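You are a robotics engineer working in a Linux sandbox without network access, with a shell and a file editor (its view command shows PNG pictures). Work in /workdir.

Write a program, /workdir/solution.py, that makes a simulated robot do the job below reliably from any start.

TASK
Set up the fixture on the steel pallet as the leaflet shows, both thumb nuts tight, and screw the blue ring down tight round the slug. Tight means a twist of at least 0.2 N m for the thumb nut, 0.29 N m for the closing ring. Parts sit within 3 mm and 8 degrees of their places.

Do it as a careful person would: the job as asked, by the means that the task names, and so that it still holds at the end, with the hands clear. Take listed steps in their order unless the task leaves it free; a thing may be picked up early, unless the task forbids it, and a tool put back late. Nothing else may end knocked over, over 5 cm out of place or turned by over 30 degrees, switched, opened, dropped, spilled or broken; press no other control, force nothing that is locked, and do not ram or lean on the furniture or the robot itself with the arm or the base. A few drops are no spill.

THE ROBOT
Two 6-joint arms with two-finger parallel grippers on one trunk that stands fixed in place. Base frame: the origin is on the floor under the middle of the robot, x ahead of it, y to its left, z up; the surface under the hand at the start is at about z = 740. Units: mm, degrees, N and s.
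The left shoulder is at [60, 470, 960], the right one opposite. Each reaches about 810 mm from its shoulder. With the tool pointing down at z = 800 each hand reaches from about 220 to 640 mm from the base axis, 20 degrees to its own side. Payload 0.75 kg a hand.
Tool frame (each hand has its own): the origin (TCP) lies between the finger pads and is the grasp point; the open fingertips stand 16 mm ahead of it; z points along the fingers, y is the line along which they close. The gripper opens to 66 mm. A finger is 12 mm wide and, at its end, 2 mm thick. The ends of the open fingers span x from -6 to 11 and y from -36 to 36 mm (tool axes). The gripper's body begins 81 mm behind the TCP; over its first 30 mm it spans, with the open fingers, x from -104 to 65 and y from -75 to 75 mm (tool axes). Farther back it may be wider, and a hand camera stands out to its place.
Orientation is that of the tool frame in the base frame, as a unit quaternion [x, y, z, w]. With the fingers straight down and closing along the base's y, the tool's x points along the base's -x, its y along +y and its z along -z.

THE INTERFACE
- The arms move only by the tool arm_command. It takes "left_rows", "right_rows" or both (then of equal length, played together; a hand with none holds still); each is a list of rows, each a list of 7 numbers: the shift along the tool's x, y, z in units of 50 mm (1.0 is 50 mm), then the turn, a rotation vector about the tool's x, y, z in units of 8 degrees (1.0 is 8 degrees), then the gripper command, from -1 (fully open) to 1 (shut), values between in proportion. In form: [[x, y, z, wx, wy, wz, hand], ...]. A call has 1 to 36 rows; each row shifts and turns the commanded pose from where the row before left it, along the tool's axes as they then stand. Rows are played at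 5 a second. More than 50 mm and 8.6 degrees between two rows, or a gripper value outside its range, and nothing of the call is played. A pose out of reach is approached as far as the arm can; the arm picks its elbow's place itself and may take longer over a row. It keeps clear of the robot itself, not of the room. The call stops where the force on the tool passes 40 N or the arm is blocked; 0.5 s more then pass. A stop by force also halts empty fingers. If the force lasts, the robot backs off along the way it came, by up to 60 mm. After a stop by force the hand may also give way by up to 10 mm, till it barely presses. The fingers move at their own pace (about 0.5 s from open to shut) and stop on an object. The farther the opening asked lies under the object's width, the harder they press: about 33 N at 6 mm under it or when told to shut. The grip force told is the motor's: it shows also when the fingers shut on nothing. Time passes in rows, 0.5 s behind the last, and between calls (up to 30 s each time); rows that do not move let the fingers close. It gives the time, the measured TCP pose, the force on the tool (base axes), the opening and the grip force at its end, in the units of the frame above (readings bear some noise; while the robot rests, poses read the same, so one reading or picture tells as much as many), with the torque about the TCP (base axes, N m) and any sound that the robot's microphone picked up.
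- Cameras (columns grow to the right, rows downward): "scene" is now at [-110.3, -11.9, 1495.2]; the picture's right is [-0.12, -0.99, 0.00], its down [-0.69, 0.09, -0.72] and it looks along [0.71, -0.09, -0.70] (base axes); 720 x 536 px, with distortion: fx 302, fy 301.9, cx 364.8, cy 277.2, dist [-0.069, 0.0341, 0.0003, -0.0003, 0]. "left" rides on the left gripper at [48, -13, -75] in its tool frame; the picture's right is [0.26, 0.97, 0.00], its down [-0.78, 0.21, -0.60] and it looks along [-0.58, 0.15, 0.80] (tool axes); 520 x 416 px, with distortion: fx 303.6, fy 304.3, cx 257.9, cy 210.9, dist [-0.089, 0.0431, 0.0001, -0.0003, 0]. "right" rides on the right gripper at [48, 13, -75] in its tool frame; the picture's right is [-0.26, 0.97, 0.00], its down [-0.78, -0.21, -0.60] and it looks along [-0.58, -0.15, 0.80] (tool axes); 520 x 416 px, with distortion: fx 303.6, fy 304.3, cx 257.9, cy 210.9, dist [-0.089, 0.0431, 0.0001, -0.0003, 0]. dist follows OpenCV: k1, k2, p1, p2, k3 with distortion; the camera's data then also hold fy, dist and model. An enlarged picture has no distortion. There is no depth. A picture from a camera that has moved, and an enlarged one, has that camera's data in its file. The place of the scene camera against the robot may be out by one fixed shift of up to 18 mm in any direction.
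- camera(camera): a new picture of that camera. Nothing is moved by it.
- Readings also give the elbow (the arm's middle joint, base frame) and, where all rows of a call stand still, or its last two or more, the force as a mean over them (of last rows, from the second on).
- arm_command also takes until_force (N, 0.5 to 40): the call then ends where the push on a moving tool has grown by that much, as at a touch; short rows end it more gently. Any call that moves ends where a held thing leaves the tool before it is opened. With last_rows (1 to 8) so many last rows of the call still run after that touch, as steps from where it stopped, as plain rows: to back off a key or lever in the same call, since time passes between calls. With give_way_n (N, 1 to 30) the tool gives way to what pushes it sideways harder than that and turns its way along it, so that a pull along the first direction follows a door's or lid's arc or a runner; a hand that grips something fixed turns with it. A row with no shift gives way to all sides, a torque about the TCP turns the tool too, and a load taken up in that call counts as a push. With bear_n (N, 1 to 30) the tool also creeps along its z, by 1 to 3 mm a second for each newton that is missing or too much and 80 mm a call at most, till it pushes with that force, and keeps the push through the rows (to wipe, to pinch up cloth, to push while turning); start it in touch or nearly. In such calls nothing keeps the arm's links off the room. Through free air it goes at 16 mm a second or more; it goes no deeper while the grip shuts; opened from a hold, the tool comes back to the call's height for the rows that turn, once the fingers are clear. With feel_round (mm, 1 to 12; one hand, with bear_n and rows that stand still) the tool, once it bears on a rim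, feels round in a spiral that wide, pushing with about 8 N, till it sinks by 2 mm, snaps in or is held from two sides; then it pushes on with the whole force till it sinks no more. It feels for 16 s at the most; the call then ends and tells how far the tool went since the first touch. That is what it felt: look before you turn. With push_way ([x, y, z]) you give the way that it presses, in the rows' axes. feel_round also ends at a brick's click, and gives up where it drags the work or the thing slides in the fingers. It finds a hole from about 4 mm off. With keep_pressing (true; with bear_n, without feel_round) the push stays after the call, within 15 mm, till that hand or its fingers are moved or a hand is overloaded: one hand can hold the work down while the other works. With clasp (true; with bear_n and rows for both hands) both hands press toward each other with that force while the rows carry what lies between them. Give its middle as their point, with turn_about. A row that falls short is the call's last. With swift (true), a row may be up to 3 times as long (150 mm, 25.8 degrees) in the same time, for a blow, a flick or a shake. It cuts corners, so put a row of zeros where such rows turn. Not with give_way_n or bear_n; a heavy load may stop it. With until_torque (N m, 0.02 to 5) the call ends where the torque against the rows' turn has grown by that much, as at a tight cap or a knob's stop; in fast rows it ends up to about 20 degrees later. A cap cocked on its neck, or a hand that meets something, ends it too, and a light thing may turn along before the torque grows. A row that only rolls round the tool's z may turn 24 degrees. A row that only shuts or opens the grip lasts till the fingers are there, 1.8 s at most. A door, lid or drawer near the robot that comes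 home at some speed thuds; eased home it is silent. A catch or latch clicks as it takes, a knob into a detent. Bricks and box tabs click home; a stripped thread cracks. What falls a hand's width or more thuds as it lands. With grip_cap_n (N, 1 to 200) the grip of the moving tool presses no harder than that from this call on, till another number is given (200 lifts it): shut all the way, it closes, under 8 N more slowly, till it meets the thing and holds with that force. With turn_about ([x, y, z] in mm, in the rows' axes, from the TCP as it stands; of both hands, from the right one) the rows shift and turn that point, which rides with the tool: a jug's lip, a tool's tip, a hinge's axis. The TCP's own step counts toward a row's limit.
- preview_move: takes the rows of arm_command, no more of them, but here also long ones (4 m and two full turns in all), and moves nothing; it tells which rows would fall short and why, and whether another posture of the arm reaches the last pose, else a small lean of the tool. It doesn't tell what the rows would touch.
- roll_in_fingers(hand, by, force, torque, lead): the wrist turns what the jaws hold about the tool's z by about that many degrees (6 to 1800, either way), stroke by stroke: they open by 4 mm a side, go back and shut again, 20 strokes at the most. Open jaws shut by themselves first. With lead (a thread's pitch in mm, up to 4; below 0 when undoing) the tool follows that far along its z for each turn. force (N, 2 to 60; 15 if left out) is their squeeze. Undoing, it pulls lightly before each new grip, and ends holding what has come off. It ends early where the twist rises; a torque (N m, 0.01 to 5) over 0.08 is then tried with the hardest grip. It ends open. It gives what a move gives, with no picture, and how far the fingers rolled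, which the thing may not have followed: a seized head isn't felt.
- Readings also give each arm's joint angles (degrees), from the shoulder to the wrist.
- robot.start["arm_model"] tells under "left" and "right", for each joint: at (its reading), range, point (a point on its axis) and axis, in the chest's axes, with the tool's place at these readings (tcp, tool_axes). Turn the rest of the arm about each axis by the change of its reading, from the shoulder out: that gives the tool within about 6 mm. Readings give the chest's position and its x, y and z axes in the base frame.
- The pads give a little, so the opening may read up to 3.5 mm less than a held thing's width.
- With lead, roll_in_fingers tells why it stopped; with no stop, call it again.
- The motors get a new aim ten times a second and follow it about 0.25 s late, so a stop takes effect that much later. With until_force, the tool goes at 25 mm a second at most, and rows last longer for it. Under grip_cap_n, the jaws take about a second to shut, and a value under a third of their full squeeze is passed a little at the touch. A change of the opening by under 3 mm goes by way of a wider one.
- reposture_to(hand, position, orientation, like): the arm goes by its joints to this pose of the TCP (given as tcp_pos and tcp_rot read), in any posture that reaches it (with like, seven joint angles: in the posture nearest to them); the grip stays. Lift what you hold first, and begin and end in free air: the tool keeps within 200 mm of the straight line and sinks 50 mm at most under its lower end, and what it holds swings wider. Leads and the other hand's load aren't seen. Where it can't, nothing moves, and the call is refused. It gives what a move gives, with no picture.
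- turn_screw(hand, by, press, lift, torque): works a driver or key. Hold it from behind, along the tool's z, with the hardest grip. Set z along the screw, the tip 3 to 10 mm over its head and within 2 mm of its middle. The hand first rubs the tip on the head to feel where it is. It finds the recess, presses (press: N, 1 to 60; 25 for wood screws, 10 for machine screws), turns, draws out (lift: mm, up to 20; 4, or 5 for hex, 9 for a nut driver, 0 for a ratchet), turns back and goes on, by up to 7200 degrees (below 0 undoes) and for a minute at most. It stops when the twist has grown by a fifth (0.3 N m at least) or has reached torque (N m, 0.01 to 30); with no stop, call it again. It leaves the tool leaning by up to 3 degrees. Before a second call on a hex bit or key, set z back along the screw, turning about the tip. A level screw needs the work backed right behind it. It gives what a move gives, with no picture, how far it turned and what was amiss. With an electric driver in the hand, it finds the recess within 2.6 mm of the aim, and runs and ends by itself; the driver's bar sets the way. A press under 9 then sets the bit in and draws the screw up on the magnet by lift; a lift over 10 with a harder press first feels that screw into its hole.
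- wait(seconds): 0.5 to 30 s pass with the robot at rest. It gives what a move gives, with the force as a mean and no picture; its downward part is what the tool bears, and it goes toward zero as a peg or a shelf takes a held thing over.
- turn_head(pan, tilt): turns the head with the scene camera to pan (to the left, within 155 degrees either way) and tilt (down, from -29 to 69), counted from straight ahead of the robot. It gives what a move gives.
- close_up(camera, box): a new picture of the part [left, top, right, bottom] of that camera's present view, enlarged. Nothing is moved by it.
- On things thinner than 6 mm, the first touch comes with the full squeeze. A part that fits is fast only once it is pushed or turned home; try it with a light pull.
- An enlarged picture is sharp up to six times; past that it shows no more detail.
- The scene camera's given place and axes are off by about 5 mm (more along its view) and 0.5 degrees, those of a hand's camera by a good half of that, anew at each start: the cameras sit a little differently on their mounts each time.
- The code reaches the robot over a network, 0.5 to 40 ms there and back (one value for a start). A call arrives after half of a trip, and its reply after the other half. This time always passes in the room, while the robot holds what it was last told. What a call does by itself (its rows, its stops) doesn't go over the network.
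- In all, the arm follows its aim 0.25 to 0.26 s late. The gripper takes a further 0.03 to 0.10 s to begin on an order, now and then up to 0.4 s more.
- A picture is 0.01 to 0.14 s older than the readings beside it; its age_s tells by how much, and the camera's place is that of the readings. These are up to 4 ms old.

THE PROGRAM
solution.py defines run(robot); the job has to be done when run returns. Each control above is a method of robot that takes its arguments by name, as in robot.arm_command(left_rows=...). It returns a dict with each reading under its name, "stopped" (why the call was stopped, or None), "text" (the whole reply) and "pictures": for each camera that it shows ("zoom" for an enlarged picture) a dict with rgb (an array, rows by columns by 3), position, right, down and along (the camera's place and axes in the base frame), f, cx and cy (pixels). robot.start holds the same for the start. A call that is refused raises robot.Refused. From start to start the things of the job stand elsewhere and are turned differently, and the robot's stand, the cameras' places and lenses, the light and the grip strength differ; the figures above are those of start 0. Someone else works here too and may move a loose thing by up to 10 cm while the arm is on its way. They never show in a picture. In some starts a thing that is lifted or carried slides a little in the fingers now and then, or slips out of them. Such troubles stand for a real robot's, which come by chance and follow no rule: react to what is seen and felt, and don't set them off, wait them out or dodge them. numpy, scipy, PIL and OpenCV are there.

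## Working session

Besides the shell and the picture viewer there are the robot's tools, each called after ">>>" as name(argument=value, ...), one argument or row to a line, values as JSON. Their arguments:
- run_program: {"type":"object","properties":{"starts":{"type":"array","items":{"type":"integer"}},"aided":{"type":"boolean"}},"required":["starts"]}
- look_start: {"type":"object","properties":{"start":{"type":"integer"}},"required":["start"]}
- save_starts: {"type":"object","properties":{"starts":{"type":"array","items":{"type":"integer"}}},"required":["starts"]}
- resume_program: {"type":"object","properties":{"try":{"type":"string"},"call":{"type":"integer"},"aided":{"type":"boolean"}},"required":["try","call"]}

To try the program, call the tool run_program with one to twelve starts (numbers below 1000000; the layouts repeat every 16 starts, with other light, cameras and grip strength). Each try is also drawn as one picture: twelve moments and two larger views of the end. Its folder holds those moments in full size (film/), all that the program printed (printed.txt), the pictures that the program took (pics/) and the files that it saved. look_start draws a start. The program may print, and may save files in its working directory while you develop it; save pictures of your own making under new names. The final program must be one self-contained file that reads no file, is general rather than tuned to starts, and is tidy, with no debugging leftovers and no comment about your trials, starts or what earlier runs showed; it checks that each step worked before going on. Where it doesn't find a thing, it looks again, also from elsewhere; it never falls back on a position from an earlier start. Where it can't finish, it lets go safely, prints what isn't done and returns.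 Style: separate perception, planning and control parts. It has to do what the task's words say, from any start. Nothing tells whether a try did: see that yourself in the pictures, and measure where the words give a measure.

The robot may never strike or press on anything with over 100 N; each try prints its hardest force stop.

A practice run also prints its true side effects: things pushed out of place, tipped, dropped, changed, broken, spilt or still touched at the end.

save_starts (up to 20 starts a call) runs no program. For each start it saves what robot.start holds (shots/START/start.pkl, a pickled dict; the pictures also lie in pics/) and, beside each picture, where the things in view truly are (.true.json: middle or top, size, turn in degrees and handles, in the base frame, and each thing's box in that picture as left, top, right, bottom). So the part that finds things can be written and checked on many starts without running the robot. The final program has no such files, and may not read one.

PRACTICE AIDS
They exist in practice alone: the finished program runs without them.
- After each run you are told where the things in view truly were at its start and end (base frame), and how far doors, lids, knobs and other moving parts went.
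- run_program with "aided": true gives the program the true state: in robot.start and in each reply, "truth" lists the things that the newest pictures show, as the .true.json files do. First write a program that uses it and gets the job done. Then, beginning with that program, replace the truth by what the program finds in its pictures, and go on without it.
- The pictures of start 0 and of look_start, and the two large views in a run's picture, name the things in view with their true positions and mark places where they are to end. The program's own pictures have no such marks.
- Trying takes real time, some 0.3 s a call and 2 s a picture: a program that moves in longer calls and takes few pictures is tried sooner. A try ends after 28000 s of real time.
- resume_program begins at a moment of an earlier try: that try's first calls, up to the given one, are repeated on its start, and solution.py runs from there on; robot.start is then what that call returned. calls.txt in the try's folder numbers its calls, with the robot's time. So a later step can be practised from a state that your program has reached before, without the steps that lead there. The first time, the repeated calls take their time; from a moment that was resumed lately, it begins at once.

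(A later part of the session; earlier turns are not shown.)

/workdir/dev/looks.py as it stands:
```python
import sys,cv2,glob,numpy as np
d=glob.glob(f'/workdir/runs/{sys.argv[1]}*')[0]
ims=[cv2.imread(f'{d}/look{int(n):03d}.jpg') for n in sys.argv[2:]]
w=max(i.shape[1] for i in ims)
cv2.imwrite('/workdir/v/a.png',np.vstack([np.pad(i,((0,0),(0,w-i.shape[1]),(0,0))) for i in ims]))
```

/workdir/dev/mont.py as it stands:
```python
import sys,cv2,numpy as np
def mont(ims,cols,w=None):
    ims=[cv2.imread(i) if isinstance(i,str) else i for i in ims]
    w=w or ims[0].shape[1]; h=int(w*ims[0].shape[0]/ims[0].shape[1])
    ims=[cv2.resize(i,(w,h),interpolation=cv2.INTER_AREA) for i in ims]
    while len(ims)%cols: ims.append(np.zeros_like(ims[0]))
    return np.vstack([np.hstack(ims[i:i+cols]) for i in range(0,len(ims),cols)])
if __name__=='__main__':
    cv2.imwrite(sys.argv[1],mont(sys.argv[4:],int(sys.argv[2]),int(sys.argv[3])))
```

```bash
cd /workdir; sed -n '/CHECKPOINT chuck/,$p' runs/034_start116/log.txt | cut -c1-260; head -3 runs/034_start116/log.txt | cut -c1-300
```

```text
CHECKPOINT chuck 102
PLAN chuck left cost 6.99 lean -55 depth 7 seat False [636.04 152.34 768.44] [0.34 0.01 0.94] [487.2  217.9  788.62] [ 0.43 -0.25  0.87]
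   look16 c106 t164 l d [-34.5 -16.8  -6.2   1.1   3.4  -3.5] q0.34 chuck0.30 0.9s
SETBACK the chuck is not where it was
SURVEY2 c114 13s pallet0.90 holder0.94 slug0.66 jaw0.82 jaw0.86 nut0.78 chuck0.82 ring0.77 nut0.77 missing []
PLAN chuck left cost 3.92 lean 48 depth 7 seat False [635.42 152.23 768.7 ] [0.37 0.   0.93] [573.78 152.21 751.86] [0.37 0.   0.93]
   look17 c118 t235 l d [-42.9 -20.6   4.6  -5.6   5.4   3.5] q0.30 chuck0.28 1.7s
SETBACK the chuck is not where it was
SURVEY3 c126 13s pallet0.90 holder0.94 slug0.66 jaw0.82 jaw0.86 nut0.78 ring0.77 nut0.77 chuck0.68![-49  -9  15]t155/20 missing []
SETBACK no hand can take the chuck
SURVEY4 c132 20s pallet0.90 holder0.94 slug0.66 jaw0.82 jaw0.86 nut0.78 ring0.77 nut0.77 chuck0.60![-49  -5  15]t155/20 missing []
SETBACK no hand can take the chuck
SURVEY5 c138 21s pallet0.90 holder0.94 slug0.66 jaw0.82 jaw0.86 nut0.78 ring0.77 nut0.77 chuck0.82 missing []
SETBACK no hand can take the chuck
SURVEY6 c144 21s pallet0.90 holder0.94 slug0.66 jaw0.82 jaw0.86 nut0.78 ring0.77 nut0.77 chuck0.68![-53 -30  38]t43/20 missing []
PLAN chuck left cost 11.63 lean 62 depth 7 seat False [582.76 122.6  807.01] [0.69 0.05 0.73] [479.11 220.21 773.95] [-0.13 -0.22  0.97]
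   look18 c148 t381 l d [-0.1  0.3  1.  -0.  -0.1  0.2] q0.21 chuck0.29![-53 -29  39]t43/20 4.1s
SETBACK the chuck is not where it was
SURVEY7 c156 22s pallet0.90 holder0.94 slug0.66 jaw0.82 jaw0.86 nut0.78 ring0.77 nut0.77 chuck0.68![-49  -9  15]t155/20 missing []
SETBACK no hand can take the chuck
SURVEY8 c162 24s pallet0.90 holder0.94 slug0.66 jaw0.82 jaw0.86 nut0.78 ring0.77 nut0.77 chuck0.67![-52 -38  37]t45/20 missing []
SETBACK no hand can take the chuck
SURVEY9 c168 21s pallet0.90 holder0.94 slug0.66 jaw0.82 jaw0.86 nut0.78 ring0.77 nut0.77 chuck0.64![-50  -7  16]t153/20 missing []
SETBACK no hand can take the chuck
SURVEY10 c174 20s pallet0.90 holder0.94 slug0.66 jaw0.82 jaw0.86 nut0.78 ring0.77 nut0.77 chuck0.66![-33  -5  17]t41/20 missing []
PLAN chuck left cost 16.62 lean -20 depth 7 seat False [603.17 147.8  786.01] [0.66 0.01 0.75] [621.25 147.55 772.4 ] [0.66 0.01 0.75]
   look19 c178 t536 l d [ 8.3 10.1 -2.5  0.7  0.3  2.7] q0.50 chuck0.40![-33  -5  18]t42/20 1.7s
SETBACK the chuck is not where it was
SURVEY1 c18 14s pallet0.90 holder0.94 riser0.92 chuck0.81 ring0.77 slug0.66 jaw0.82 jaw0.86 nut0.79 nut0.78 pin0.81 pin0.66 missing []
CHECKPOINT pin 18
PLAN pin left cost 0.05 lean 0 depth 7 seat True [412.59 240.33 778.  ] [-0.  0.  1.] [451.05  79.49 764.  ] [-0.  0.  1.]
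```

```bash
cd /workdir; cat src/e_world.py
```

```text
class World:
    """What the robot knows of the bench, and the looking that keeps it true.

    The pallet fixes the frame: the scene camera is set by it, and the arms learn where they
    are in it from what their cameras see.
    """

    WORK_AREA = np.array([(205, -430, 750), (205, 470, 750), (690, -430, 770), (690, 470, 770)], float)
    KIT = ('riser', 'chuck', 'ring', 'slug', 'jaw', 'jaw', 'nut', 'nut', 'pin', 'pin')

    def __init__(self, link):
        self.link = link
        self.pallet = self.board = self.terrain = self.scene_pose = None
        self.bodies, self.refuted = [], []
        self.random = np.random.default_rng(0)

    @property
    def fixture(self):
        """The pallet with all that has been fitted to it."""
        return [self.pallet] + [body for body in self.bodies if body.kind in self.KIT and not body.loose]

    # ---- the scene camera

    def scene_view(self, point, zoom=6.0):
        view = self.link.close_up('scene', zoom, carry(inverse(self.scene_pose), point))
        view.pose = self.scene_pose
        return view

    def mosaic(self, columns=3, rows=2, widen=1.0):
        """A sharp picture of the whole work area."""
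        ways = carry(inverse(self.scene_pose), self.WORK_AREA)
        ways = ways[:, :2] / ways[:, 2:]
        middle, span = (ways.max(0) + ways.min(0)) / 2, np.ptp(ways, axis=0) * widen
        lens = self.link.robot.start['pictures']['scene']
        full = np.array(lens['rgb'].shape[1::-1]) / lens['f']
        zoom = min(6.0, *(0.95 * full * (columns, rows) / span))
        grid = itertools.product(np.arange(rows) - (rows - 1) / 2, np.arange(columns) - (columns - 1) / 2)
        tiles = [self.link.close_up('scene', zoom, np.r_[middle + 0.93 * full / zoom * (i, j), 1]) for j, i in grid]
        view = stitch(tiles, 1500)
        view.pose = self.scene_pose
        return view

    def find_kit(self, pan, tilt, widen):
        """Turns the head to the bench, and finds the pallet and the board; gives the picture."""
        self.link.call('turn_head', pan=pan, tilt=tilt)
        self.scene_pose = self.link.close_up('scene').pose
        view = self.mosaic(round(3 * widen), round(2 * widen), widen)
        found = locate_kit(view)
        if found:
            self.pallet, self.board = found
            self.scene_pose, self.bodies = view.pose, list(found)
            self.pallet.seen = agreement([view], self.pallet, self.bodies)[0]
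            return view

    def survey(self, view, seats=()):
        """Brings the world up to date with a picture of the whole bench; parts may be in these seats."""
        finder = Finder(view, self.board, self.refuted)
        self.find_pallet(finder)
        for body in [body for body in self.bodies if body.loose or body.kind == 'holder']:
            if agreement([view], body, self.bodies)[0] < 0.8 * body.seen:
                self.bodies.remove(body)
        if not any(body.kind == 'holder' for body in self.bodies):
            self.admit(view, *finder.find('holder', self.bodies), 0.5)
        for seat in seats:
            if seat.kind in self.missing() and not any(seat.guides(body) for body in self.bodies):
                self.admit(view, *finder.find_in(seat, self.bodies), 0.5)
        for kind in self.missing():
            self.admit(view, *finder.find(kind, self.bodies), 0.36)
        self.terrain = Terrain(finder, self.bodies)

    def find_pallet(self, finder):
        """Finds the pallet anew, should it have been moved."""
        pallet = self.pallet
        if agreement([finder.view], pallet, self.bodies)[0] < 0.6 * pallet.seen:
            score, found = finder.find('pallet', [self.board])
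            if score > CLEAR_SCORE['pallet'] and found.axis[2] > 0.999:
                yaw = wrapped(bearing(found.pose[:3, 0]) - bearing(pallet.pose[:3, 0]), 180)
                self.pallet_freedom(3).move(np.r_[(found.middle - pallet.middle)[:2], 0, 0, 0, np.radians(yaw)])
        fit([finder.view], self.fixture, [self.pallet_freedom(3)], self.bodies)

    def pallet_freedom(self, sigma):
        return Freedom(self.fixture, self.pallet.middle, spread((sigma, sigma, 0.001), (0.001, 0.001, 0.6 * sigma)))

    def follow_pallet(self, view, others):
        """Follows a slight push of the pallet in a picture of the scene camera."""
        fixture, freedom = self.fixture, self.pallet_freedom(3)
        before, home = support([view], fixture, others), freedom.state()
        for _, move in best_shifts(view, fixture, others, 15):
            freedom.move(np.r_[levelled(move, self.pallet.middle - view.eye), 0, 0, 0])
            fit([view], fixture, [self.pallet_freedom(3)], others)
            if support([view], fixture, others) < 1.15 * before + 10:
                freedom.restore(home)

    def admit(self, view, score, body, least):
        """Notes a thing that was found, if its score is high enough."""
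        if score > least:
            body.seen = agreement([view], body, self.bodies)[0]
            self.bodies.append(body)
            if body.kind in self.KIT:
                self.put(body, 1.5)

    def refute(self, body):
        """Forgets a part, and makes the next survey doubt its pose."""
        self.bodies.remove(body)
        self.refuted.append(body)

    def missing(self):
        kinds = list(self.KIT)
        for body in self.bodies:
            if body.kind in kinds:
                kinds.remove(body.kind)
        return kinds

    def put(self, body, sigma):
        """Notes a loose part, whose place is known to so many mm."""
        body.sigma = spread(sigma, 300 / body.shape.radius) if body.tilted else spread((sigma, sigma, 0.3), (0.2, 0.2, 3))
        body.loose = True

    # ---- the hand cameras

    def calibrate_camera(self, arm):
        """Finds how the hand's camera truly sits, by the edges of the fingers at two openings."""
        shots = []
        for opening in (14.0, 46.0):
            arm.set_opening(opening)
            shots.append((self.link.close_up(arm.side), arm.bodies(np.eye(4))[:2]))
        best = (-1.0, arm.mount)
        for offset in [0 * Z] + [sign * 3.0 * axis for axis in (X, Y) for sign in (-1, 1)]:
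            for view, _ in shots:
                view.pose = shift(offset) @ arm.mount
            freedom = Freedom([view for view, _ in shots], arm.mount[:3, 3] + offset, spread(2.5, 0.3))
            freedom.twist[:3] = offset
            pairs = [(view, finger, fingers) for view, fingers in shots for finger in fingers]
            fit_pairs(pairs, [freedom], ((3, 5),) + WIDE)
            best = max(best, (sum(Trace(*pair).support() for pair in pairs), shots[0][0].pose), key=lambda entry: entry[0])
        arm.mount = best[1]

    def look(self, arm, focus, zoom=2.2, overhead=False, suspect=None):
        """Corrects the arm, its load and the parts in view by new pictures round a point."""
        camera = arm.pose @ arm.mount
        views = [self.link.close_up(arm.side)]
        if zoom:
            views.append(self.link.close_up(arm.side, zoom, carry(inverse(camera), focus)))
        for view in views:
            view.pose = camera
        return Sighting(self, arm, views, [self.scene_view(focus)] if overhead else [], suspect)

    def confirm(self, arm, part):
        """Looks at a loose part with a hand's camera, and makes sure where it is and which way up."""
        sighting = self.look(arm, part.middle, overhead=part.tilted, suspect=part)
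        deepest = max(4.0, overlap(part, self.bodies) + 1)
        if part.tilted:
            sighting.settle(part, deepest)
        elif sighting.share(part) < 0.72:
            sighting.seek(part, sighting.nearby(part), deepest)
        sighting.turn_over(part)
        if sighting.share(part) < (0.68 if part.kind in PLATES else 0.57 if part.tilted else 0.5):
            self.refute(part)
            arm.calibration = arm.calibration.doubted()
            raise Setback(f'the {part.kind} is not where it was')

    def scan(self, arm):
        """Looks for the missing parts in the wide picture of a hand's camera."""
        sighting = self.look(arm, self.pallet.middle, zoom=None)
        finder = Finder(sighting.views[0], self.board, self.refuted)
        for kind in self.missing():
            self.admit(finder.view, *finder.find(kind, self.bodies + sighting.gripper), 0.45)

    # ---- room to move

    def clearance(self, points, margins, skip=()):
        """By how much the points keep their margins from everything; 25 mm is the most that is told."""
        gaps = np.minimum(self.terrain.clearance(points), trunk_distance(points))
        low = points[:, 2] < BOARD_Z + 140
        for body in self.bodies:
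            if body not in skip and low.any():
                near = low & (np.linalg.norm(points - body.middle, axis=1) < body.shape.radius + 35)
                if near.any():
                    gaps[near] = np.minimum(gaps[near], body.distance(points[near]))
        return min(25.0, float((gaps - margins).min()))


class Sighting:
    """Pictures from one pose of a hand, fitted together with all that they show."""

    def __init__(self, world, arm, views, overhead, suspect=None):
        self.world, self.arm, self.views, self.overhead = world, arm, views, overhead
        self.gripper = arm.bodies(arm.pose)
        self.others = world.bodies + self.gripper
        self.riders = views + self.gripper + [arm.load] * bool(arm.load)
        self.things = [body for body in world.bodies if body is not arm.load
                       and any(len(Trace(view, body, self.others)) > 5 for view in views[:1] + overhead)]
        for view in overhead:
            world.follow_pallet(view, self.others)
        if arm.load:
            self.seek_load()
        self.align([body for body in self.things if body is not suspect])
        self.refine()

    def quality(self, bodies):
        """The share of the bodies' edges that the wide picture confirms; too few edges tell nothing."""
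        shown = sum(Trace(self.views[0], body, self.others).weights.sum() for body in bodies)
        return (support(self.views[:1], bodies, self.others) + 6) / (shown + 10)

    def search(self, calibration, trials, bodies):
        """The hand's freedom, and its state where the bodies best match the wide picture."""
        view, hand = self.views[0], Freedom(self.riders, self.arm.pose[:3, 3], calibration.doubt(self.arm.q))
        traces = [trace for trace in (Trace(view, body, self.others) for body in bodies) if len(trace)]
        home = hand.state()
        best = (-np.inf, home)
        for twist in [np.zeros(6)] + (best_twists(view, traces, hand, trials, self.world.random) if traces else []):
            if best[0] == -np.inf or norm((twist - best[1][1]) / spread(1.5, 0.5)) > 1:
                hand.move(twist)
                fit([view], bodies, [hand], self.others, WIDE[:4])
                merit = support([view], bodies, self.others) - 0.5 * hand.surprise()
                best = max(best, (merit, hand.state()), key=lambda entry: entry[0])
                hand.restore(home)
        return hand, best[1]

    def align(self, landmarks):
        """Moves the hand to where the wide picture best matches.

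        If the match is poor, the calibration may be wrong; only the landmarks can tell that.
        """
        arm = self.arm
        sigma = np.sqrt(np.diag(arm.calibration.doubt(arm.q))) / spread(4.0, 1.0)
        self.hand, state = self.search(arm.calibration, int(np.clip(40 * (sigma ** 2).sum(), 10, 250)), self.things)
        home = self.hand.state()
        self.hand.restore(state)
        if self.quality(landmarks) < 0.6:
            least = 1.15 * support(self.views[:1], landmarks, self.others) + 8
            self.hand.restore(home)
            doubted = arm.calibration.doubted()
            hand, other = self.search(doubted, 250, landmarks)
            hand.restore(other)
            if support(self.views[:1], landmarks, self.others) - 0.5 * hand.surprise() > least:
                arm.calibration, self.hand, state = doubted, hand, other
            self.hand.restore(state)

    def refine(self):
        arm, load, tool = self.arm, self.arm.load, self.gripper[2]
        freedoms = [self.hand] + [Freedom([body], body.middle, body.sigma) for body in self.things if body.sigma is not None]
        for view in self.overhead:
            freedoms += [Freedom([view], view.eye, spread(0.3, 0.001)), self.world.pallet_freedom(0.4)]
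        if load:
            freedoms.append(Freedom([load], carry(tool.pose, 9 * Z), load.sigma, tool.pose[:3, :3]))
        fit(self.views + self.overhead, self.things + [load] * bool(load), freedoms, self.others, WIDE[1:])
        arm.calibration.learn(arm.q, self.hand.twist, self.hand.covariance)
        if load:
            arm.hold = inverse(tool.pose) @ load.pose

    def seek_load(self):
        """Finds the held part in the fingers, where it may have slid or turned."""
        load, tool = self.arm.load, self.gripper[2].pose
        start, best = load.pose, (-1.0, load.pose)
        slips = [shift(size * way) for size in (3.5, 7) for way in (Z, X, -X, -Z)]
        slips += [turn(Y, sign * angle, 9 * Z) for angle in (7, 15, 25, 38) for sign in (-1, 1)]
        for slip in [np.eye(4)] + slips:
            load.pose = tool @ slip @ inverse(tool) @ start
            fit(self.views, [load], [Freedom([load], carry(tool, 9 * Z), load.sigma, tool[:3, :3])], self.others, WIDE[:4])
            best = max(best, (self.merit(load, self.views), load.pose), key=lambda entry: entry[0])
            if self.share(load) > 0.77:
                return
        load.pose = best[1]

    def nearby(self, part):
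        """Poses that a level part may have instead of the one noted."""
        view, found = self.views[0], []
        others = [body for body in self.others if body is not part]
        for step in [0] if part.kind in ROUND_KINDS else range(-3, 4):
            trial = part.at(turn(Z, step * 250 / part.shape.radius, part.middle) @ part.pose)
            for score, move in best_shifts(view, [trial], others, 25, 4, 1.5):
                found.append((score, shift(levelled(move, part.middle - view.eye)) @ trial.pose))
        return [pose for _, pose in sorted(found, key=lambda entry: -entry[0])[:4]]

    def settle(self, part, deepest):
        """Searches for the pose of a tilted part, of whose distance and turn the scene camera tells little."""
        eye, random = self.world.scene_pose[:3, 3], self.world.random
        grounds = grounds_among([body for body in self.world.bodies if body is not part])
        way = unit(part.middle - eye)
        for sigma in (15, 8, 4):
            if self.share(part) > 0.8:
                return
            twists = sigma * np.c_[np.outer(random.normal(size=90), way), random.normal(0, 0.45 / part.shape.radius, (90, 3))]
            poses = [screw(twist, part.middle) @ part.pose for twist in twists]
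            if sigma == 15:
                for stance in stances(part.kind, 0) + stances(part.kind, 1):
                    poses += rest_poses(part.at(shift(part.middle) @ stance @ shift(-part.shape.middle)), eye, grounds)[:1]
            self.seek(part, self.likeliest(part, [part.pose], 25, 1) + self.likeliest(part, poses, 10, 8), deepest)

    def likeliest(self, part, poses, reach, count):
        """Those of some rough poses that best match the wide picture when they are shifted across it."""
        view, found = self.views[0], []
        others = [body for body in self.others if body is not part]
        for trial in map(part.at, poses):
            for score, move in best_shifts(view, [trial], others, reach, 1, 1.2):
                found.append((score * len(Trace(view, trial)) ** 0.3, shift(move) @ trial.pose))
        return [pose for _, pose in sorted(found, key=lambda entry: -entry[0])[:count]]

    def merit(self, part, views):
        return support(views, [part], self.others) * agreement(views, part, self.others)[0]

    def seek(self, part, poses, deepest=np.inf, sigma=None, margin=1.1):
        """Gives a part the best of some poses, each fitted to the pictures, that lie no deeper than this in other things."""
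        views = self.views + self.overhead
        best = (margin * self.merit(part, views), part.pose)
        for part.pose in poses:
            fit(views, [part], [Freedom([part], part.middle, part.sigma if sigma is None else sigma)], self.others)
            if overlap(part, self.world.bodies) < deepest:
                best = max(best, (self.merit(part, views), part.pose), key=lambda entry: entry[0])
        part.pose = best[1]

    def turn_over(self, part):
        """Turns a part end for end if the pictures fit better so; tells whether they do."""
        axis = part.axis
        if part.kind in ('nut', 'jaw', 'ring'):
            poses = [part.pose @ turn(Y, 180, (HEIGHT[part.kind] / 2 + rise) * Z) for rise in (0, 2.5)]
            self.seek(part, poses, sigma=spread(2.5, 3.0), margin=1.25 if axis[2] > 0.95 else 1.1)
        if part is self.arm.load:
            self.arm.hold = inverse(self.gripper[2].pose) @ part.pose
        return part.axis @ axis < 0

    def share(self, body):
        """The share of a body's edges in view that the hand's pictures confirm."""
        return agreement(self.views, body, self.others)[0]
```

```bash
cd /workdir/dev; python3 looks.py 034_start116 15 16 17 19; grep look ../runs/034_start116/log.txt | head -15 | cut -c1-150
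```

```text
   look1 c21 t16 l d [ -0.3 -12.    0.4  -1.2  -2.2  -0.6] q0.75 pin0.72 1.2s
   look2 c24 t28 l d [-0.6  0.7 -0.3  0.1  0.2 -0. ] q0.87 pin0.84 0.4s
   look3 c30 t39 l d [1.1 1.5 1.3 0.2 0.4 0.3] q0.83 pallet0.88 pin0.89 hold [-0.2  0.   0.3  0.3 -0.   0.1] 1.0s
   look4 c34 t44 l d [ 0.  -0.1 -0.1 -0.  -0.  -0. ] q0.81 pallet0.81 pin0.88 hold [-0.1  0.   0.3  0.1  0.1  0. ] 0.8s
   look5 c44 t58 l d [-0.5  0.2 -0.   0.1  0.1  0. ] q0.78 pallet0.84 pin0.77 0.8s
   look6 c47 t66 l d [-0.  -0.6 -0.1 -0.1  0.1  0. ] q0.84 holder0.88 pin0.77 0.3s
   look7 c50 t71 l d [ 0.3  0.2 -0.1  0.   0.   0. ] q0.86 holder0.93 pin0.90 0.3s
   look8 c56 t80 l d [-0.3 -0.3 -0.7 -0.  -0.  -0. ] q0.90 pallet0.91 pin0.85 hold [ 0.4  0.3  0.3 -0.2  0.3  0.2] 0.9s
   look9 c60 t84 l d [ 0.   0.   0.1 -0.  -0.  -0. ] q0.90 pallet0.95 pin0.87 hold [ 0.   0.  -0.1 -0.1 -0.   0. ] 0.8s
   look10 c73 t105 l d [ 0.  -0.   0.2  0.  -0.   0. ] q0.78 pallet0.82 pin0.77 0.9s
   look11 c76 t112 l d [ 0.6 -0.4  0.4 -0.1 -0.2  0.1] q0.81 riser0.93 0.7s
   look12 c79 t118 l d [ 0.2  0.  -0.   0.  -0.   0. ] q0.86 riser0.95 0.4s
   look13 c86 t129 l d [-0.4  0.3 -0.2  0.1  0.1 -0.1] q0.77 pallet0.89 riser0.95 hold [ 0.2  0.1 -0.1 -0.1 -0.1 -0.4] 1.1s
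   look14 c90 t133 l d [ 0.  -0.   0.1 -0.  -0.  -0. ] q0.77 pallet0.90 riser0.95 hold [-0.  0.  0.  0. -0.  0.] 1.0s
   look15 c102 t154 l d [ 0.2 -0.1 -0.2 -0.  -0.   0. ] q0.80 pallet0.93 board0.98 riser0.94 pin0.75 pin0.72 1.0s
```

View /workdir/v/a.png

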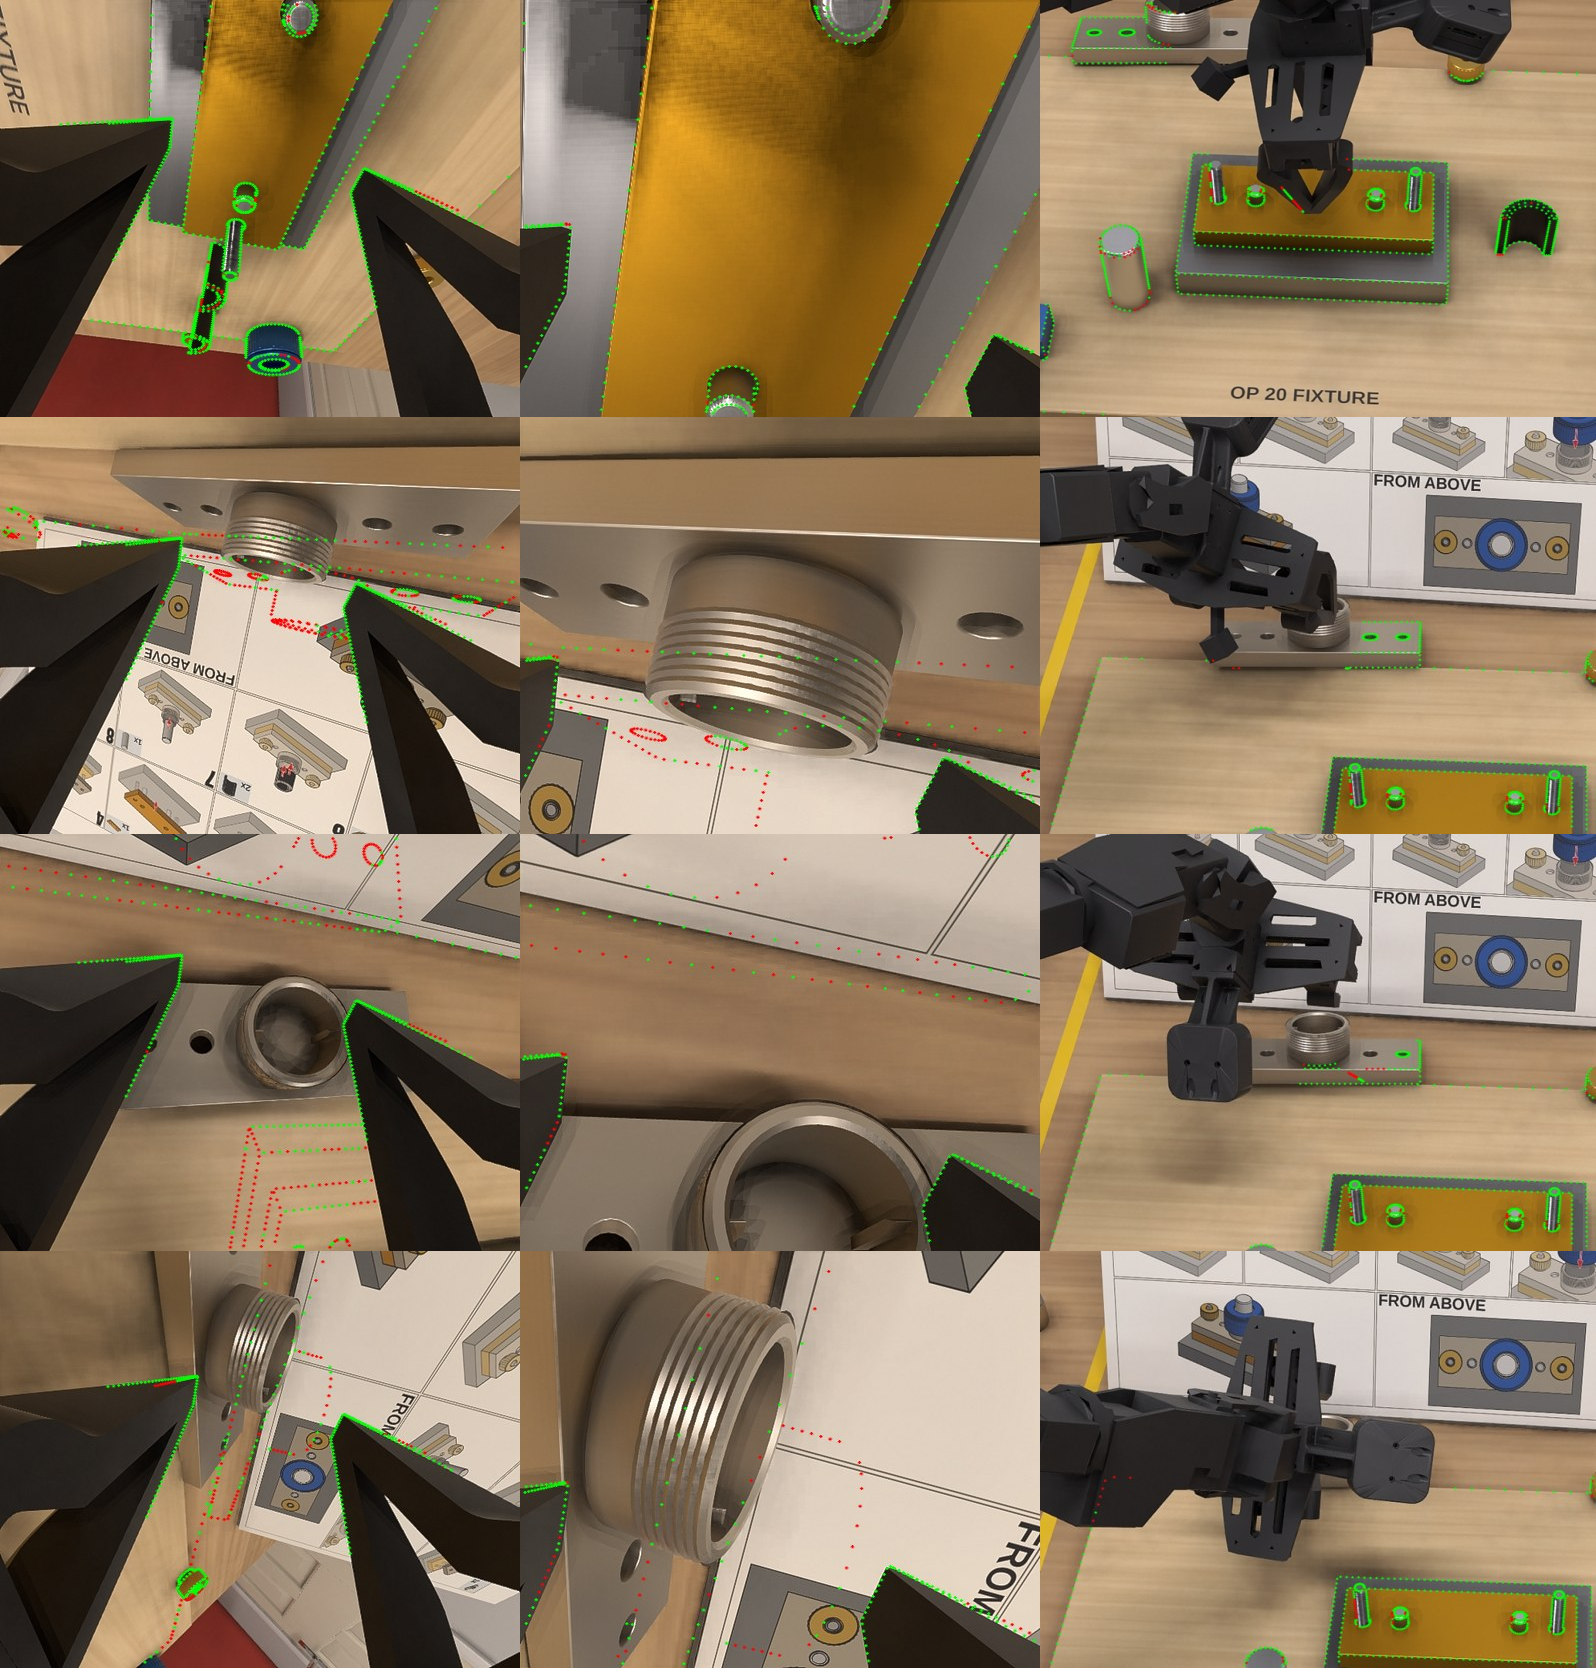

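```bash
cd /workdir/dev; cat lib.py; cat t30.py
```

```text
import glob,sys,pickle,json,time
sys.path.insert(0,'/workdir/dev')
for _f in sorted(glob.glob('/workdir/src/[a-z]_*.py')):
    exec(compile(open(_f).read(),_f,'exec'))
from mont import mont
np.set_printoptions(precision=2,suppress=True,linewidth=170)
def undist(p):
    if 'dist' not in p: return p
    K=np.array([[p['f'],0,p['cx']],[0,p['fy'],p['cy']],[0,0,1]]); K2=K.copy(); K2[1,1]=p['f']
    return dict(p,rgb=cv2.undistort(p['rgb'],K,np.array(p['dist']),None,K2))
def draw(view,bodies,others=None,k=1,img=None,col=None):
    im=cv2.resize(view.rgb[...,::-1],None,fx=k,fy=k,interpolation=cv2.INTER_CUBIC) if img is None else img
    for b in bodies:
        t=Trace(view,b,bodies if others is None else others)
        if not len(t): continue
        t.match(0.3,1.2)
        for p,s,o in zip(t.pixels,t.strength,t.offsets):
            cv2.circle(im,tuple(int(x) for x in ((p+.5)*k-.5)*16),16,col or ((0,255,0) if s>0.25 else (0,0,255)),-1,cv2.LINE_AA,4)
    return im
def loadlog(run): return pickle.load(open(glob.glob(f'/workdir/runs/{run}*/log.pkl')[0],'rb'))
def readpose(r,h): return frame(Rotation.from_quat(r[h+'_tcp_rot']).as_matrix(),r[h+'_tcp_pos'])
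def truth(s):
    th={}
    for c in ['scene','left','right']:
        for t in json.load(open(f'/workdir/shots/{s%16}/pics/000_{c}.true.json'))['things']: th[(t['name'],tuple(t['centre']))]=t
    return list(th.values())
def survey_views(s):
    L=pickle.load(open(glob.glob(f'/workdir/runs/00[56]_start{s}/log.pkl')[0],'rb'))
    return [View(r['pictures']['zoom']) for n,k,r in L if n=='close_up']

def dtw(t): return np.r_[t[:3], np.degrees(t[3:])]
def say(*a): print(*a)
class _Obj: pass
class _U(pickle.Unpickler):
    def persistent_load(s,p):
        if p[0]=='link': o=_Obj(); o.reading=json.loads(p[1]); return o
        return globals()[p[1]] if p[0]=='class' else SHAPES[p[1]]
def loadck(path): return _U(open(glob.glob('/workdir/runs/'+path)[0],'rb')).load()[0]
def mkview(v,pose):
    R=pose[:3,:3].T; return View(dict(rgb=cv2.imdecode(v[0],1),f=v[1],cx=v[2][0],cy=v[2][1],right=R[0],down=R[1],along=R[2],position=pose[:3,3]))
def loadlook(run,n):
    import io
    d=pickle.load(open(sorted(glob.glob(f'/workdir/runs/{run}*/look{n:03d}.pkl'),key=len)[0],'rb'))
    w=World(None); w.bodies,arm,w.scene_pose=_U(io.BytesIO(d['snap'])).load()
    w.pallet,w.board=w.bodies[:2]
    views=[mkview(v,arm.pose@arm.mount) for v in d['views'][:d['n']]]; over=[mkview(v,w.scene_pose) for v in d['views'][d['n']:]]
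    return w,arm,views,over,d
def show(s,path='/workdir/v/a.png'):
    ims=[draw(v,s.things+s.gripper[:2]+[s.arm.load]*bool(s.arm.load),s.others) for v in s.views+s.overhead]
    im=np.hstack([cv2.resize(i,(int(i.shape[1]*417/i.shape[0]),417),interpolation=cv2.INTER_AREA) for i in ims])
    if path: cv2.imwrite(path,im)
    return im
def loadsurvey(run,n):
    f,c,pose,bs,tr=pickle.load(open(glob.glob(f'/workdir/runs/{run}/survey{n}.pkl')[0],'rb'))
    R=pose[:3,:3].T; rgb=cv2.imread(glob.glob(f'/workdir/runs/{run}/survey{n}_raw.jpg')[0])[...,::-1].copy()
    return View(dict(rgb=rgb,f=f,cx=c[0],cy=c[1],right=R[0],down=R[1],along=R[2],position=pose[:3,3])),bs,tr
def desc(plan):
    if plan.arm is None: return 'NONE'
    ln=lambda p: angle_between((p@plan.grasp.pose)[:3,2],-Z); sl=lambda p: plan.arm.chain.slack(plan.arm.calibration.bare(p@plan.grasp.pose))
    return f'{plan.arm.side} cost {plan.cost:.1f} lean {plan.grasp.lean} depth {plan.grasp.depth} tool {ln(plan.start):.0f},{ln(plan.end):.0f} slack {sl(plan.start):.0f},{sl(plan.end):.0f} seat {bool(plan.seat)} end {plan.end[:3,3]} {plan.end[:3,2]}'
# replay confirm() on recorded looks of tilted suspects: t30.py [RUN n..]
from lib import *
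import re
TN = {'steel pallet':'pallet','dowel pin':'pin','riser plate':'riser','chuck body':'chuck','soft jaw':'jaw','slim aluminium slug':'slug','thumb nut':'nut','closing ring':'ring'}
def one(run,n,T,showit=False):
    w,arm,views,over,d=loadlook(run,n)
    if d['kw'].get('suspect') is None: return
    part=w.bodies[d['kw']['suspect']]
    if not part.tilted: return
    off=np.array([t for _,t in T if t['name']=='steel pallet'][0]['centre'])-w.pallet.middle
    ts=[t for k,t in T if abs(k-d['call'])<=2 and TN[t['name']]==part.kind]
    def err():
        if not ts: return ''
        t=min(ts,key=lambda t:norm(t['centre']-part.middle-off)); a=angle_between(part.axis,Z)
        return f"e{norm(part.middle+off-t['centre']):.1f} t{a:.0f}/{t['tilt']}"
    e0=err(); S=[]
    def look(arm,focus,zoom=2.2,overhead=False,suspect=None): S.append(Sighting(w,arm,views,over,suspect)); S.append(S[0].share(part)); return S[0]
    w.look=look; t=time.time()
    try: w.confirm(arm,part); r='ok'
    except Setback: r='REFUTED'
    print(run,n,part.kind,e0,f'{S[1]:.2f} ->',err(),f'{S[0].share(part):.2f}',r,f'{time.time()-t:.1f}s',flush=True)
    if showit: show(S[0])
if len(sys.argv)>2 and sys.argv[2].isdigit():
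    T=loadlog(sys.argv[1])['truth']
    for n in sys.argv[2:]: one(sys.argv[1],int(n),T,True)
else:
  for d in sorted(sum((glob.glob(f'/workdir/runs/{a}*/') for a in sys.argv[1:]),[])):
    run=d.split('/')[-2]; T=loadlog(run)['truth']
    for f in sorted(glob.glob(d+'look*.pkl')):
        if pickle.load(open(f,'rb'))['kw'].get('suspect') is not None: one(run,int(f[-7:-4]),T)
```

```bash
cd /workdir; cat src/c_vision.py
```

```text
# =====================================================================================
# PERCEPTION
# =====================================================================================

class Body:
    """A shape at a pose in the world; sigma tells how uncertain the pose of a loose one is."""

    def __init__(self, kind, pose, shape=None):
        self.kind, self.pose, self.shape = kind, pose, shape or SHAPES[kind]
        self.sigma, self.loose, self.seen = None, False, 0.7

    @property
    def middle(self):
        return carry(self.pose, self.shape.middle)

    @property
    def axis(self):
        return self.pose[:3, 2]

    @property
    def tilted(self):
        return abs(self.axis[2]) < np.cos(np.radians(1.5))

    @property
    def skin(self):
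        return carry(self.pose, self.shape.skin)

    def distance(self, points):
        return self.shape.distance(carry(inverse(self.pose), points))

    def resembles(self, other):
        """Whether another body is of the same kind and lies much the same way at much the same place."""
        turns = np.abs((self.pose[:3, :3] * other.pose[:3, :3]).sum(0))[2 * (self.kind in ROUND_KINDS):]
        return other.kind == self.kind and norm(other.middle - self.middle) < 8 and turns.min() > 0.96

    def at(self, pose):
        return Body(self.kind, pose, self.shape)


class View:
    """An undistorted picture and the pose of its camera."""

    BINS = 12

    def __init__(self, picture):
        self.rgb = np.ascontiguousarray(picture['rgb'])
        self.f, self.centre = picture['f'], np.array([picture['cx'], picture['cy']])
        axes = np.array([picture['right'], picture['down'], picture['along']], float).T
        u, _, vt = np.linalg.svd(axes)
        self.pose = frame(u @ vt, picture['position'])
        self.size = np.array(self.rgb.shape[1::-1])
        self.tone = cv2.GaussianBlur(np.log(self.rgb.astype(np.float32) + 30), (0, 0), 0.8)
        self._maps, self._padded = {}, (None, None)

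    @property
    def eye(self):
        return self.pose[:3, 3]

    def project(self, points):
        local = (points - self.eye) @ self.pose[:3, :3]
        depth = np.maximum(local[..., 2], 1e-3)
        return local[..., :2] / depth[..., None] * self.f + self.centre, depth

    def rays(self, pixels):
        flat = (np.asarray(pixels, float) - self.centre) / self.f
        return np.concatenate([flat, np.ones(flat.shape[:-1] + (1,))], -1) @ self.pose[:3, :3].T

    def on_level(self, pixels, z):
        rays = self.rays(pixels)
        return self.eye + rays * ((z - self.eye[2]) / rays[..., 2:])

    def contains(self, pixels, margin=3):
        return ((pixels > margin) & (pixels < self.size - 1 - margin)).all(-1)

    def sample(self, image, pixels):
        pixels = np.asarray(pixels, np.float32)
        return cv2.remap(image, pixels, None, cv2.INTER_LINEAR, borderMode=cv2.BORDER_REPLICATE)

    def edge_maps(self, cell):
        """How much like an edge each cell of so many pixels looks, for each direction."""
        if 1 not in self._maps:
            gx, gy = (cv2.Scharr(self.tone, cv2.CV_32F, 1 - k, k, scale=1 / 32) for k in (0, 1))
            xx, xy, yy = (cv2.GaussianBlur((a * b).mean(2), (0, 0), 0.8) for a, b in ((gx, gx), (gx, gy), (gy, gy)))
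            sharp = np.sqrt(np.hypot(xx - yy, 2 * xy))
            sharp = (sharp - 0.6 * cv2.GaussianBlur(sharp, (0, 0), 3)).clip(0)
            strength = sharp / (sharp + 0.008)
            way = np.arctan2(2 * xy, xx - yy)
            self._maps[1] = np.stack([strength * np.cos(way - np.float32(2 * np.pi * k / self.BINS)).clip(0) ** 4
                                      for k in range(self.BINS)])
        if cell not in self._maps:
            kernel = cv2.getStructuringElement(cv2.MORPH_ELLIPSE, (cell // 2 * 2 + 1,) * 2)
            self._maps[cell] = np.stack([cv2.GaussianBlur(cv2.dilate(m, kernel), (0, 0), cell / 3)[::cell, ::cell]
                                         for m in self._maps[1]])
        return self._maps[cell]

    def slide(self, pixels, bins, weights, reach, cell):
        """Sums of the edge likeness of some points, for all shifts of up to reach cells across the picture."""
        if self._padded[0] != (reach, cell):
            maps = np.pad(self.edge_maps(cell), ((0, 0), (reach, reach), (reach, reach)), constant_values=0.15)
            self._padded = (reach, cell), np.lib.stride_tricks.sliding_window_view(maps, (2 * reach + 1,) * 2, (1, 2))
        windows = self._padded[1]
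        u, v = np.round(pixels / cell).astype(int).clip(0, np.array(windows.shape[2:0:-1]) - 1).T
        return np.tensordot(weights.astype(np.float32), windows[bins, v, u], 1)


class Trace:
    """The edge points of a body that a view should show, with other bodies in the way."""

    def __init__(self, view, body, others=(), margin=3):
        points, tangents, weights = body.shape.outline(carry(inverse(body.pose), view.eye))
        world = carry(body.pose, points)
        pixels, depth = view.project(world)
        along = (view.project(world + 0.1 * tangents @ body.pose[:3, :3].T)[0] - pixels) / 0.1
        weights = weights * (np.hypot(*along.T) * depth / view.f / 0.45).clip(0, 1)  # an edge seen end-on tells little
        keep = np.flatnonzero(view.contains(pixels, margin) & (depth > 15))
        for other in others:
            if other is not body and len(keep):
                keep = keep[~hidden(world[keep], view.eye, other)]
        self.view, self.body, self.total = view, body, weights.sum()
        self.local, self.weights, self.pixels = points[keep], weights[keep], pixels[keep]
        self.scale, self.normals = view.f / depth[keep], unit(along[keep])[:, ::-1] * (1, -1)

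    def __len__(self):
        return len(self.weights)

    @property
    def bins(self):
        angles = np.arctan2(self.normals[:, 1], self.normals[:, 0])
        return np.round(angles / np.pi * View.BINS).astype(int) % View.BINS

    def match(self, reach_mm, reach_px):
        """Finds for each point the likeliest sharp edge across it."""
        reach = np.minimum(reach_px + reach_mm * self.scale, 40)
        steps = np.arange(-int(reach.max()) - 4, int(reach.max()) + 5)
        across = self.pixels[:, None] + steps[:, None] * self.normals[:, None]
        along = self.normals[:, None, ::-1] * (1.2, -1.2)
        tone = sum(self.view.sample(self.view.tone, across + k * along) for k in (-1, 0, 1)) / 3
        slope = np.sqrt(((tone[:, 2:] - tone[:, :-2]) ** 2).mean(2)) / 2
        before, here, after = slope[:, 2:-4], slope[:, 3:-3], slope[:, 4:-2]
        sharp = here - 0.7 * np.minimum(slope[:, :-6], slope[:, 6:])
        strength = (sharp / (sharp.clip(0) + 0.012)).clip(0) * ((here >= before) & (here > after))
        steps = steps[4:-4]
        merit = strength * np.exp(-(steps / reach[:, None]) ** 2) * (np.abs(steps) <= reach[:, None])
        rows, best = np.arange(len(self)), merit.argmax(1)
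        a, b, c = before[rows, best], here[rows, best], after[rows, best]
        self.offsets = steps[best] + (0.5 * (c - a) / np.maximum(2 * b - a - c, 1e-9)).clip(-0.5, 0.5)
        self.strength = np.where(merit[rows, best] > 0, strength[rows, best], 0)
        self.found = self.pixels + self.offsets[:, None] * self.normals
        return self

    def support(self):
        """The weight of the points that lie on an edge of the picture."""
        if not len(self):
            return 0.0
        self.match(0.25, 1.2)
        close = np.exp(-(self.offsets / (0.9 + 0.22 * self.scale)) ** 2)
        return float((self.weights * close * ((self.strength - 0.12) / 0.3).clip(0, 1)).sum())


def hidden(points, eye, body):
    ways = unit(eye - points)
    rel = body.middle - points
    beside = np.linalg.norm(rel - ways * (rel * ways).sum(1, keepdims=True).clip(0), axis=1)
    result = np.zeros(len(points), bool)
    near = np.flatnonzero(beside < body.shape.radius)
    if len(near) and not (body.kind == 'palm' and norm(eye - body.middle) < body.shape.radius):
        back = inverse(body.pose)
        starts, eye = carry(back, points[near] + 2.5 * ways[near]), carry(back, eye)
        result[near] = np.any([solid.blocks(starts, eye, 0.3) for solid in body.shape.solids], axis=0)
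    return result


class Freedom:
    """Bodies and views that may move together in a fit, and how far that is expected."""

    def __init__(self, members, about, sigma, axes=None):
        self.members, self.about = list(members), np.array(about, float)
        self.twist = np.zeros(6)
        basis = np.kron(np.eye(2), np.eye(3) if axes is None else axes)
        self.covariance = basis @ (np.diag(sigma ** 2) if sigma.ndim == 1 else sigma) @ basis.T
        self.information = np.linalg.inv(self.covariance)

    def holds(self, member):
        return any(member is m for m in self.members)

    def move(self, twist):
        motion = screw(twist, self.about)
        for member in self.members:
            member.pose = motion @ member.pose
        self.about = self.about + twist[:3]
        self.twist = self.twist + twist

    def state(self):
        return [member.pose for member in self.members], self.twist, self.about, self.covariance

    def restore(self, state):
        poses, self.twist, self.about, self.covariance = state
        for member, pose in zip(self.members, poses):
            member.pose = pose

    def surprise(self):
        return float(self.twist @ self.information @ self.twist)


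FINE = ((0.7, 2.0), (0.4, 1.5), (0.3, 1.2))
WIDE = ((2.0, 4.0), (1.2, 3.0)) + FINE


def fit(views, bodies, freedoms, others=(), rounds=WIDE):
    """Moves the freedoms until the bodies' edges lie on those of the views."""
    fit_pairs([(view, body, others) for view in views for body in bodies], freedoms, rounds)


def fit_pairs(pairs, freedoms, rounds):
    prior = np.zeros((6 * len(freedoms),) * 2)
    for i, freedom in enumerate(freedoms):
        prior[6 * i:6 * i + 6, 6 * i:6 * i + 6] = freedom.information
    normal = prior
    for reach_mm, reach_px in rounds:
        traces = [Trace(view, body, others) for view, body, others in pairs
                  if any(f.holds(view) != f.holds(body) for f in freedoms)]
        traces = [trace.match(reach_mm, reach_px) for trace in traces if len(trace) > 3]
        for width in (0.8, 0.5, 0.35):
            normal, pull = prior.copy(), -prior @ np.concatenate([f.twist for f in freedoms])
            for trace in traces:
                view, points = trace.view, carry(trace.body.pose, trace.local)
                pixels, depth = view.project(points)
                misses = ((trace.found - pixels) * trace.normals).sum(1)
                slant = (trace.normals * (pixels - view.centre)).sum(1, keepdims=True)
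                push = np.hstack([trace.normals * view.f, -slant]) / depth[:, None] @ view.pose[:3, :3].T
                rows = np.hstack([(f.holds(trace.body) - f.holds(view))
                                  * np.hstack([push, np.cross(points - f.about, push)]) for f in freedoms])
                tolerance = width * (reach_px + reach_mm * trace.scale)
                weights = trace.weights * trace.strength / (1 + (misses / tolerance) ** 2) ** 2
                weights = weights / (0.8 + 0.3 * trace.scale) ** 2
                normal += rows.T @ (rows * weights[:, None])
                pull += rows.T @ (weights * misses)
            step = np.linalg.solve(normal, pull)
            for i, freedom in enumerate(freedoms):
                freedom.move(step[6 * i:6 * i + 6])
    covariance = np.linalg.inv(normal)
    for i, freedom in enumerate(freedoms):
        freedom.covariance = covariance[6 * i:6 * i + 6, 6 * i:6 * i + 6]


def agreement(views, body, others=()):
    """The share of a body's visible edges that the views confirm, and the share that is visible."""
    traces = [Trace(view, body, others) for view in views]
    shown = sum(trace.weights.sum() for trace in traces)
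    visible = max(trace.weights.sum() / max(trace.total, 1) for trace in traces)
    return sum(trace.support() for trace in traces) / max(shown, 8), visible


def support(views, bodies, others):
    """The weight of the bodies' edges that the views confirm."""
    return sum(Trace(view, body, others).support() for view in views for body in bodies)


def levelled(move, way):
    """The level move that looks like a given one to an eye that looks down this way."""
    return move - unit(way) * move[2] / min(unit(way)[2], -0.3)


def best_shifts(view, bodies, others, reach_mm, count=1, cell_mm=1.0):
    """The shifts across the view that best lay the bodies' edges on the picture's."""
    traces = [t for t in (Trace(view, body, others) for body in bodies) if len(t)]
    if not traces:
        return []
    scale = np.median(np.concatenate([trace.scale for trace in traces]))
    cell = int(np.clip(round(scale * cell_mm), 2, 8))
    reach = int(reach_mm * scale / cell) + 1
    sums = sum(view.slide(trace.pixels, trace.bins, trace.weights, reach, cell) for trace in traces)
    sums = sums / max(sum(trace.weights.sum() for trace in traces), 20)
    rows, columns = np.nonzero(sums >= cv2.dilate(sums, np.ones((5, 5))))
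    middle = np.mean(np.vstack([trace.pixels for trace in traces]), 0)
    result = []
    for i in np.argsort(-sums[rows, columns])[:count]:
        rays = view.rays([middle, middle + cell * np.array([columns[i] - reach, rows[i] - reach])])
        result.append((float(sums[rows[i], columns[i]]), (unit(rays[1]) * norm(rays[0]) - rays[0]) * view.f / scale))
    return result


def best_twists(view, traces, freedom, trials, random, cell=4):
    """Twists of a freedom, which holds the view, that lay the traces well on the picture's edges."""
    points = np.vstack([carry(trace.body.pose, trace.local) for trace in traces])
    bins, weights = (np.concatenate([getattr(trace, name) for trace in traces]) for name in ('bins', 'weights'))
    step = len(points) // 400 + 1
    points, bins, weights = points[::step], bins[::step], weights[::step] * step

    def pixels(twist):
        return view.project(carry(inverse(screw(twist, freedom.about)), points))[0]

    drift = np.stack([(pixels(1e-3 * way) - pixels(0 * way)).mean(0) / 1e-3 for way in np.eye(6)], 1)
    doubt = drift @ freedom.covariance @ drift.T
    gain = freedom.covariance @ drift.T @ np.linalg.inv(doubt)
    reach = int(min(3.5 * np.sqrt(doubt.diagonal().max()) / cell + 3, 24))
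    found = []
    for trial in [np.zeros(6), *random.multivariate_normal(np.zeros(6), freedom.covariance, trials)]:
        trial = trial - gain @ drift @ trial
        sums = view.slide(pixels(trial), bins, weights, reach, cell)
        row, column = np.unravel_index(sums.argmax(), sums.shape)
        found.append((sums.max(), trial + gain @ (cell * np.array([column - reach, row - reach]))))
    chosen = []
    for _, twist in sorted(found, key=lambda entry: -entry[0]):
        if len(chosen) < 2 + trials // 50 and all(np.abs(pixels(twist) - pixels(other)).mean() > 2 for other in chosen):
            chosen.append(twist)
    return chosen
```

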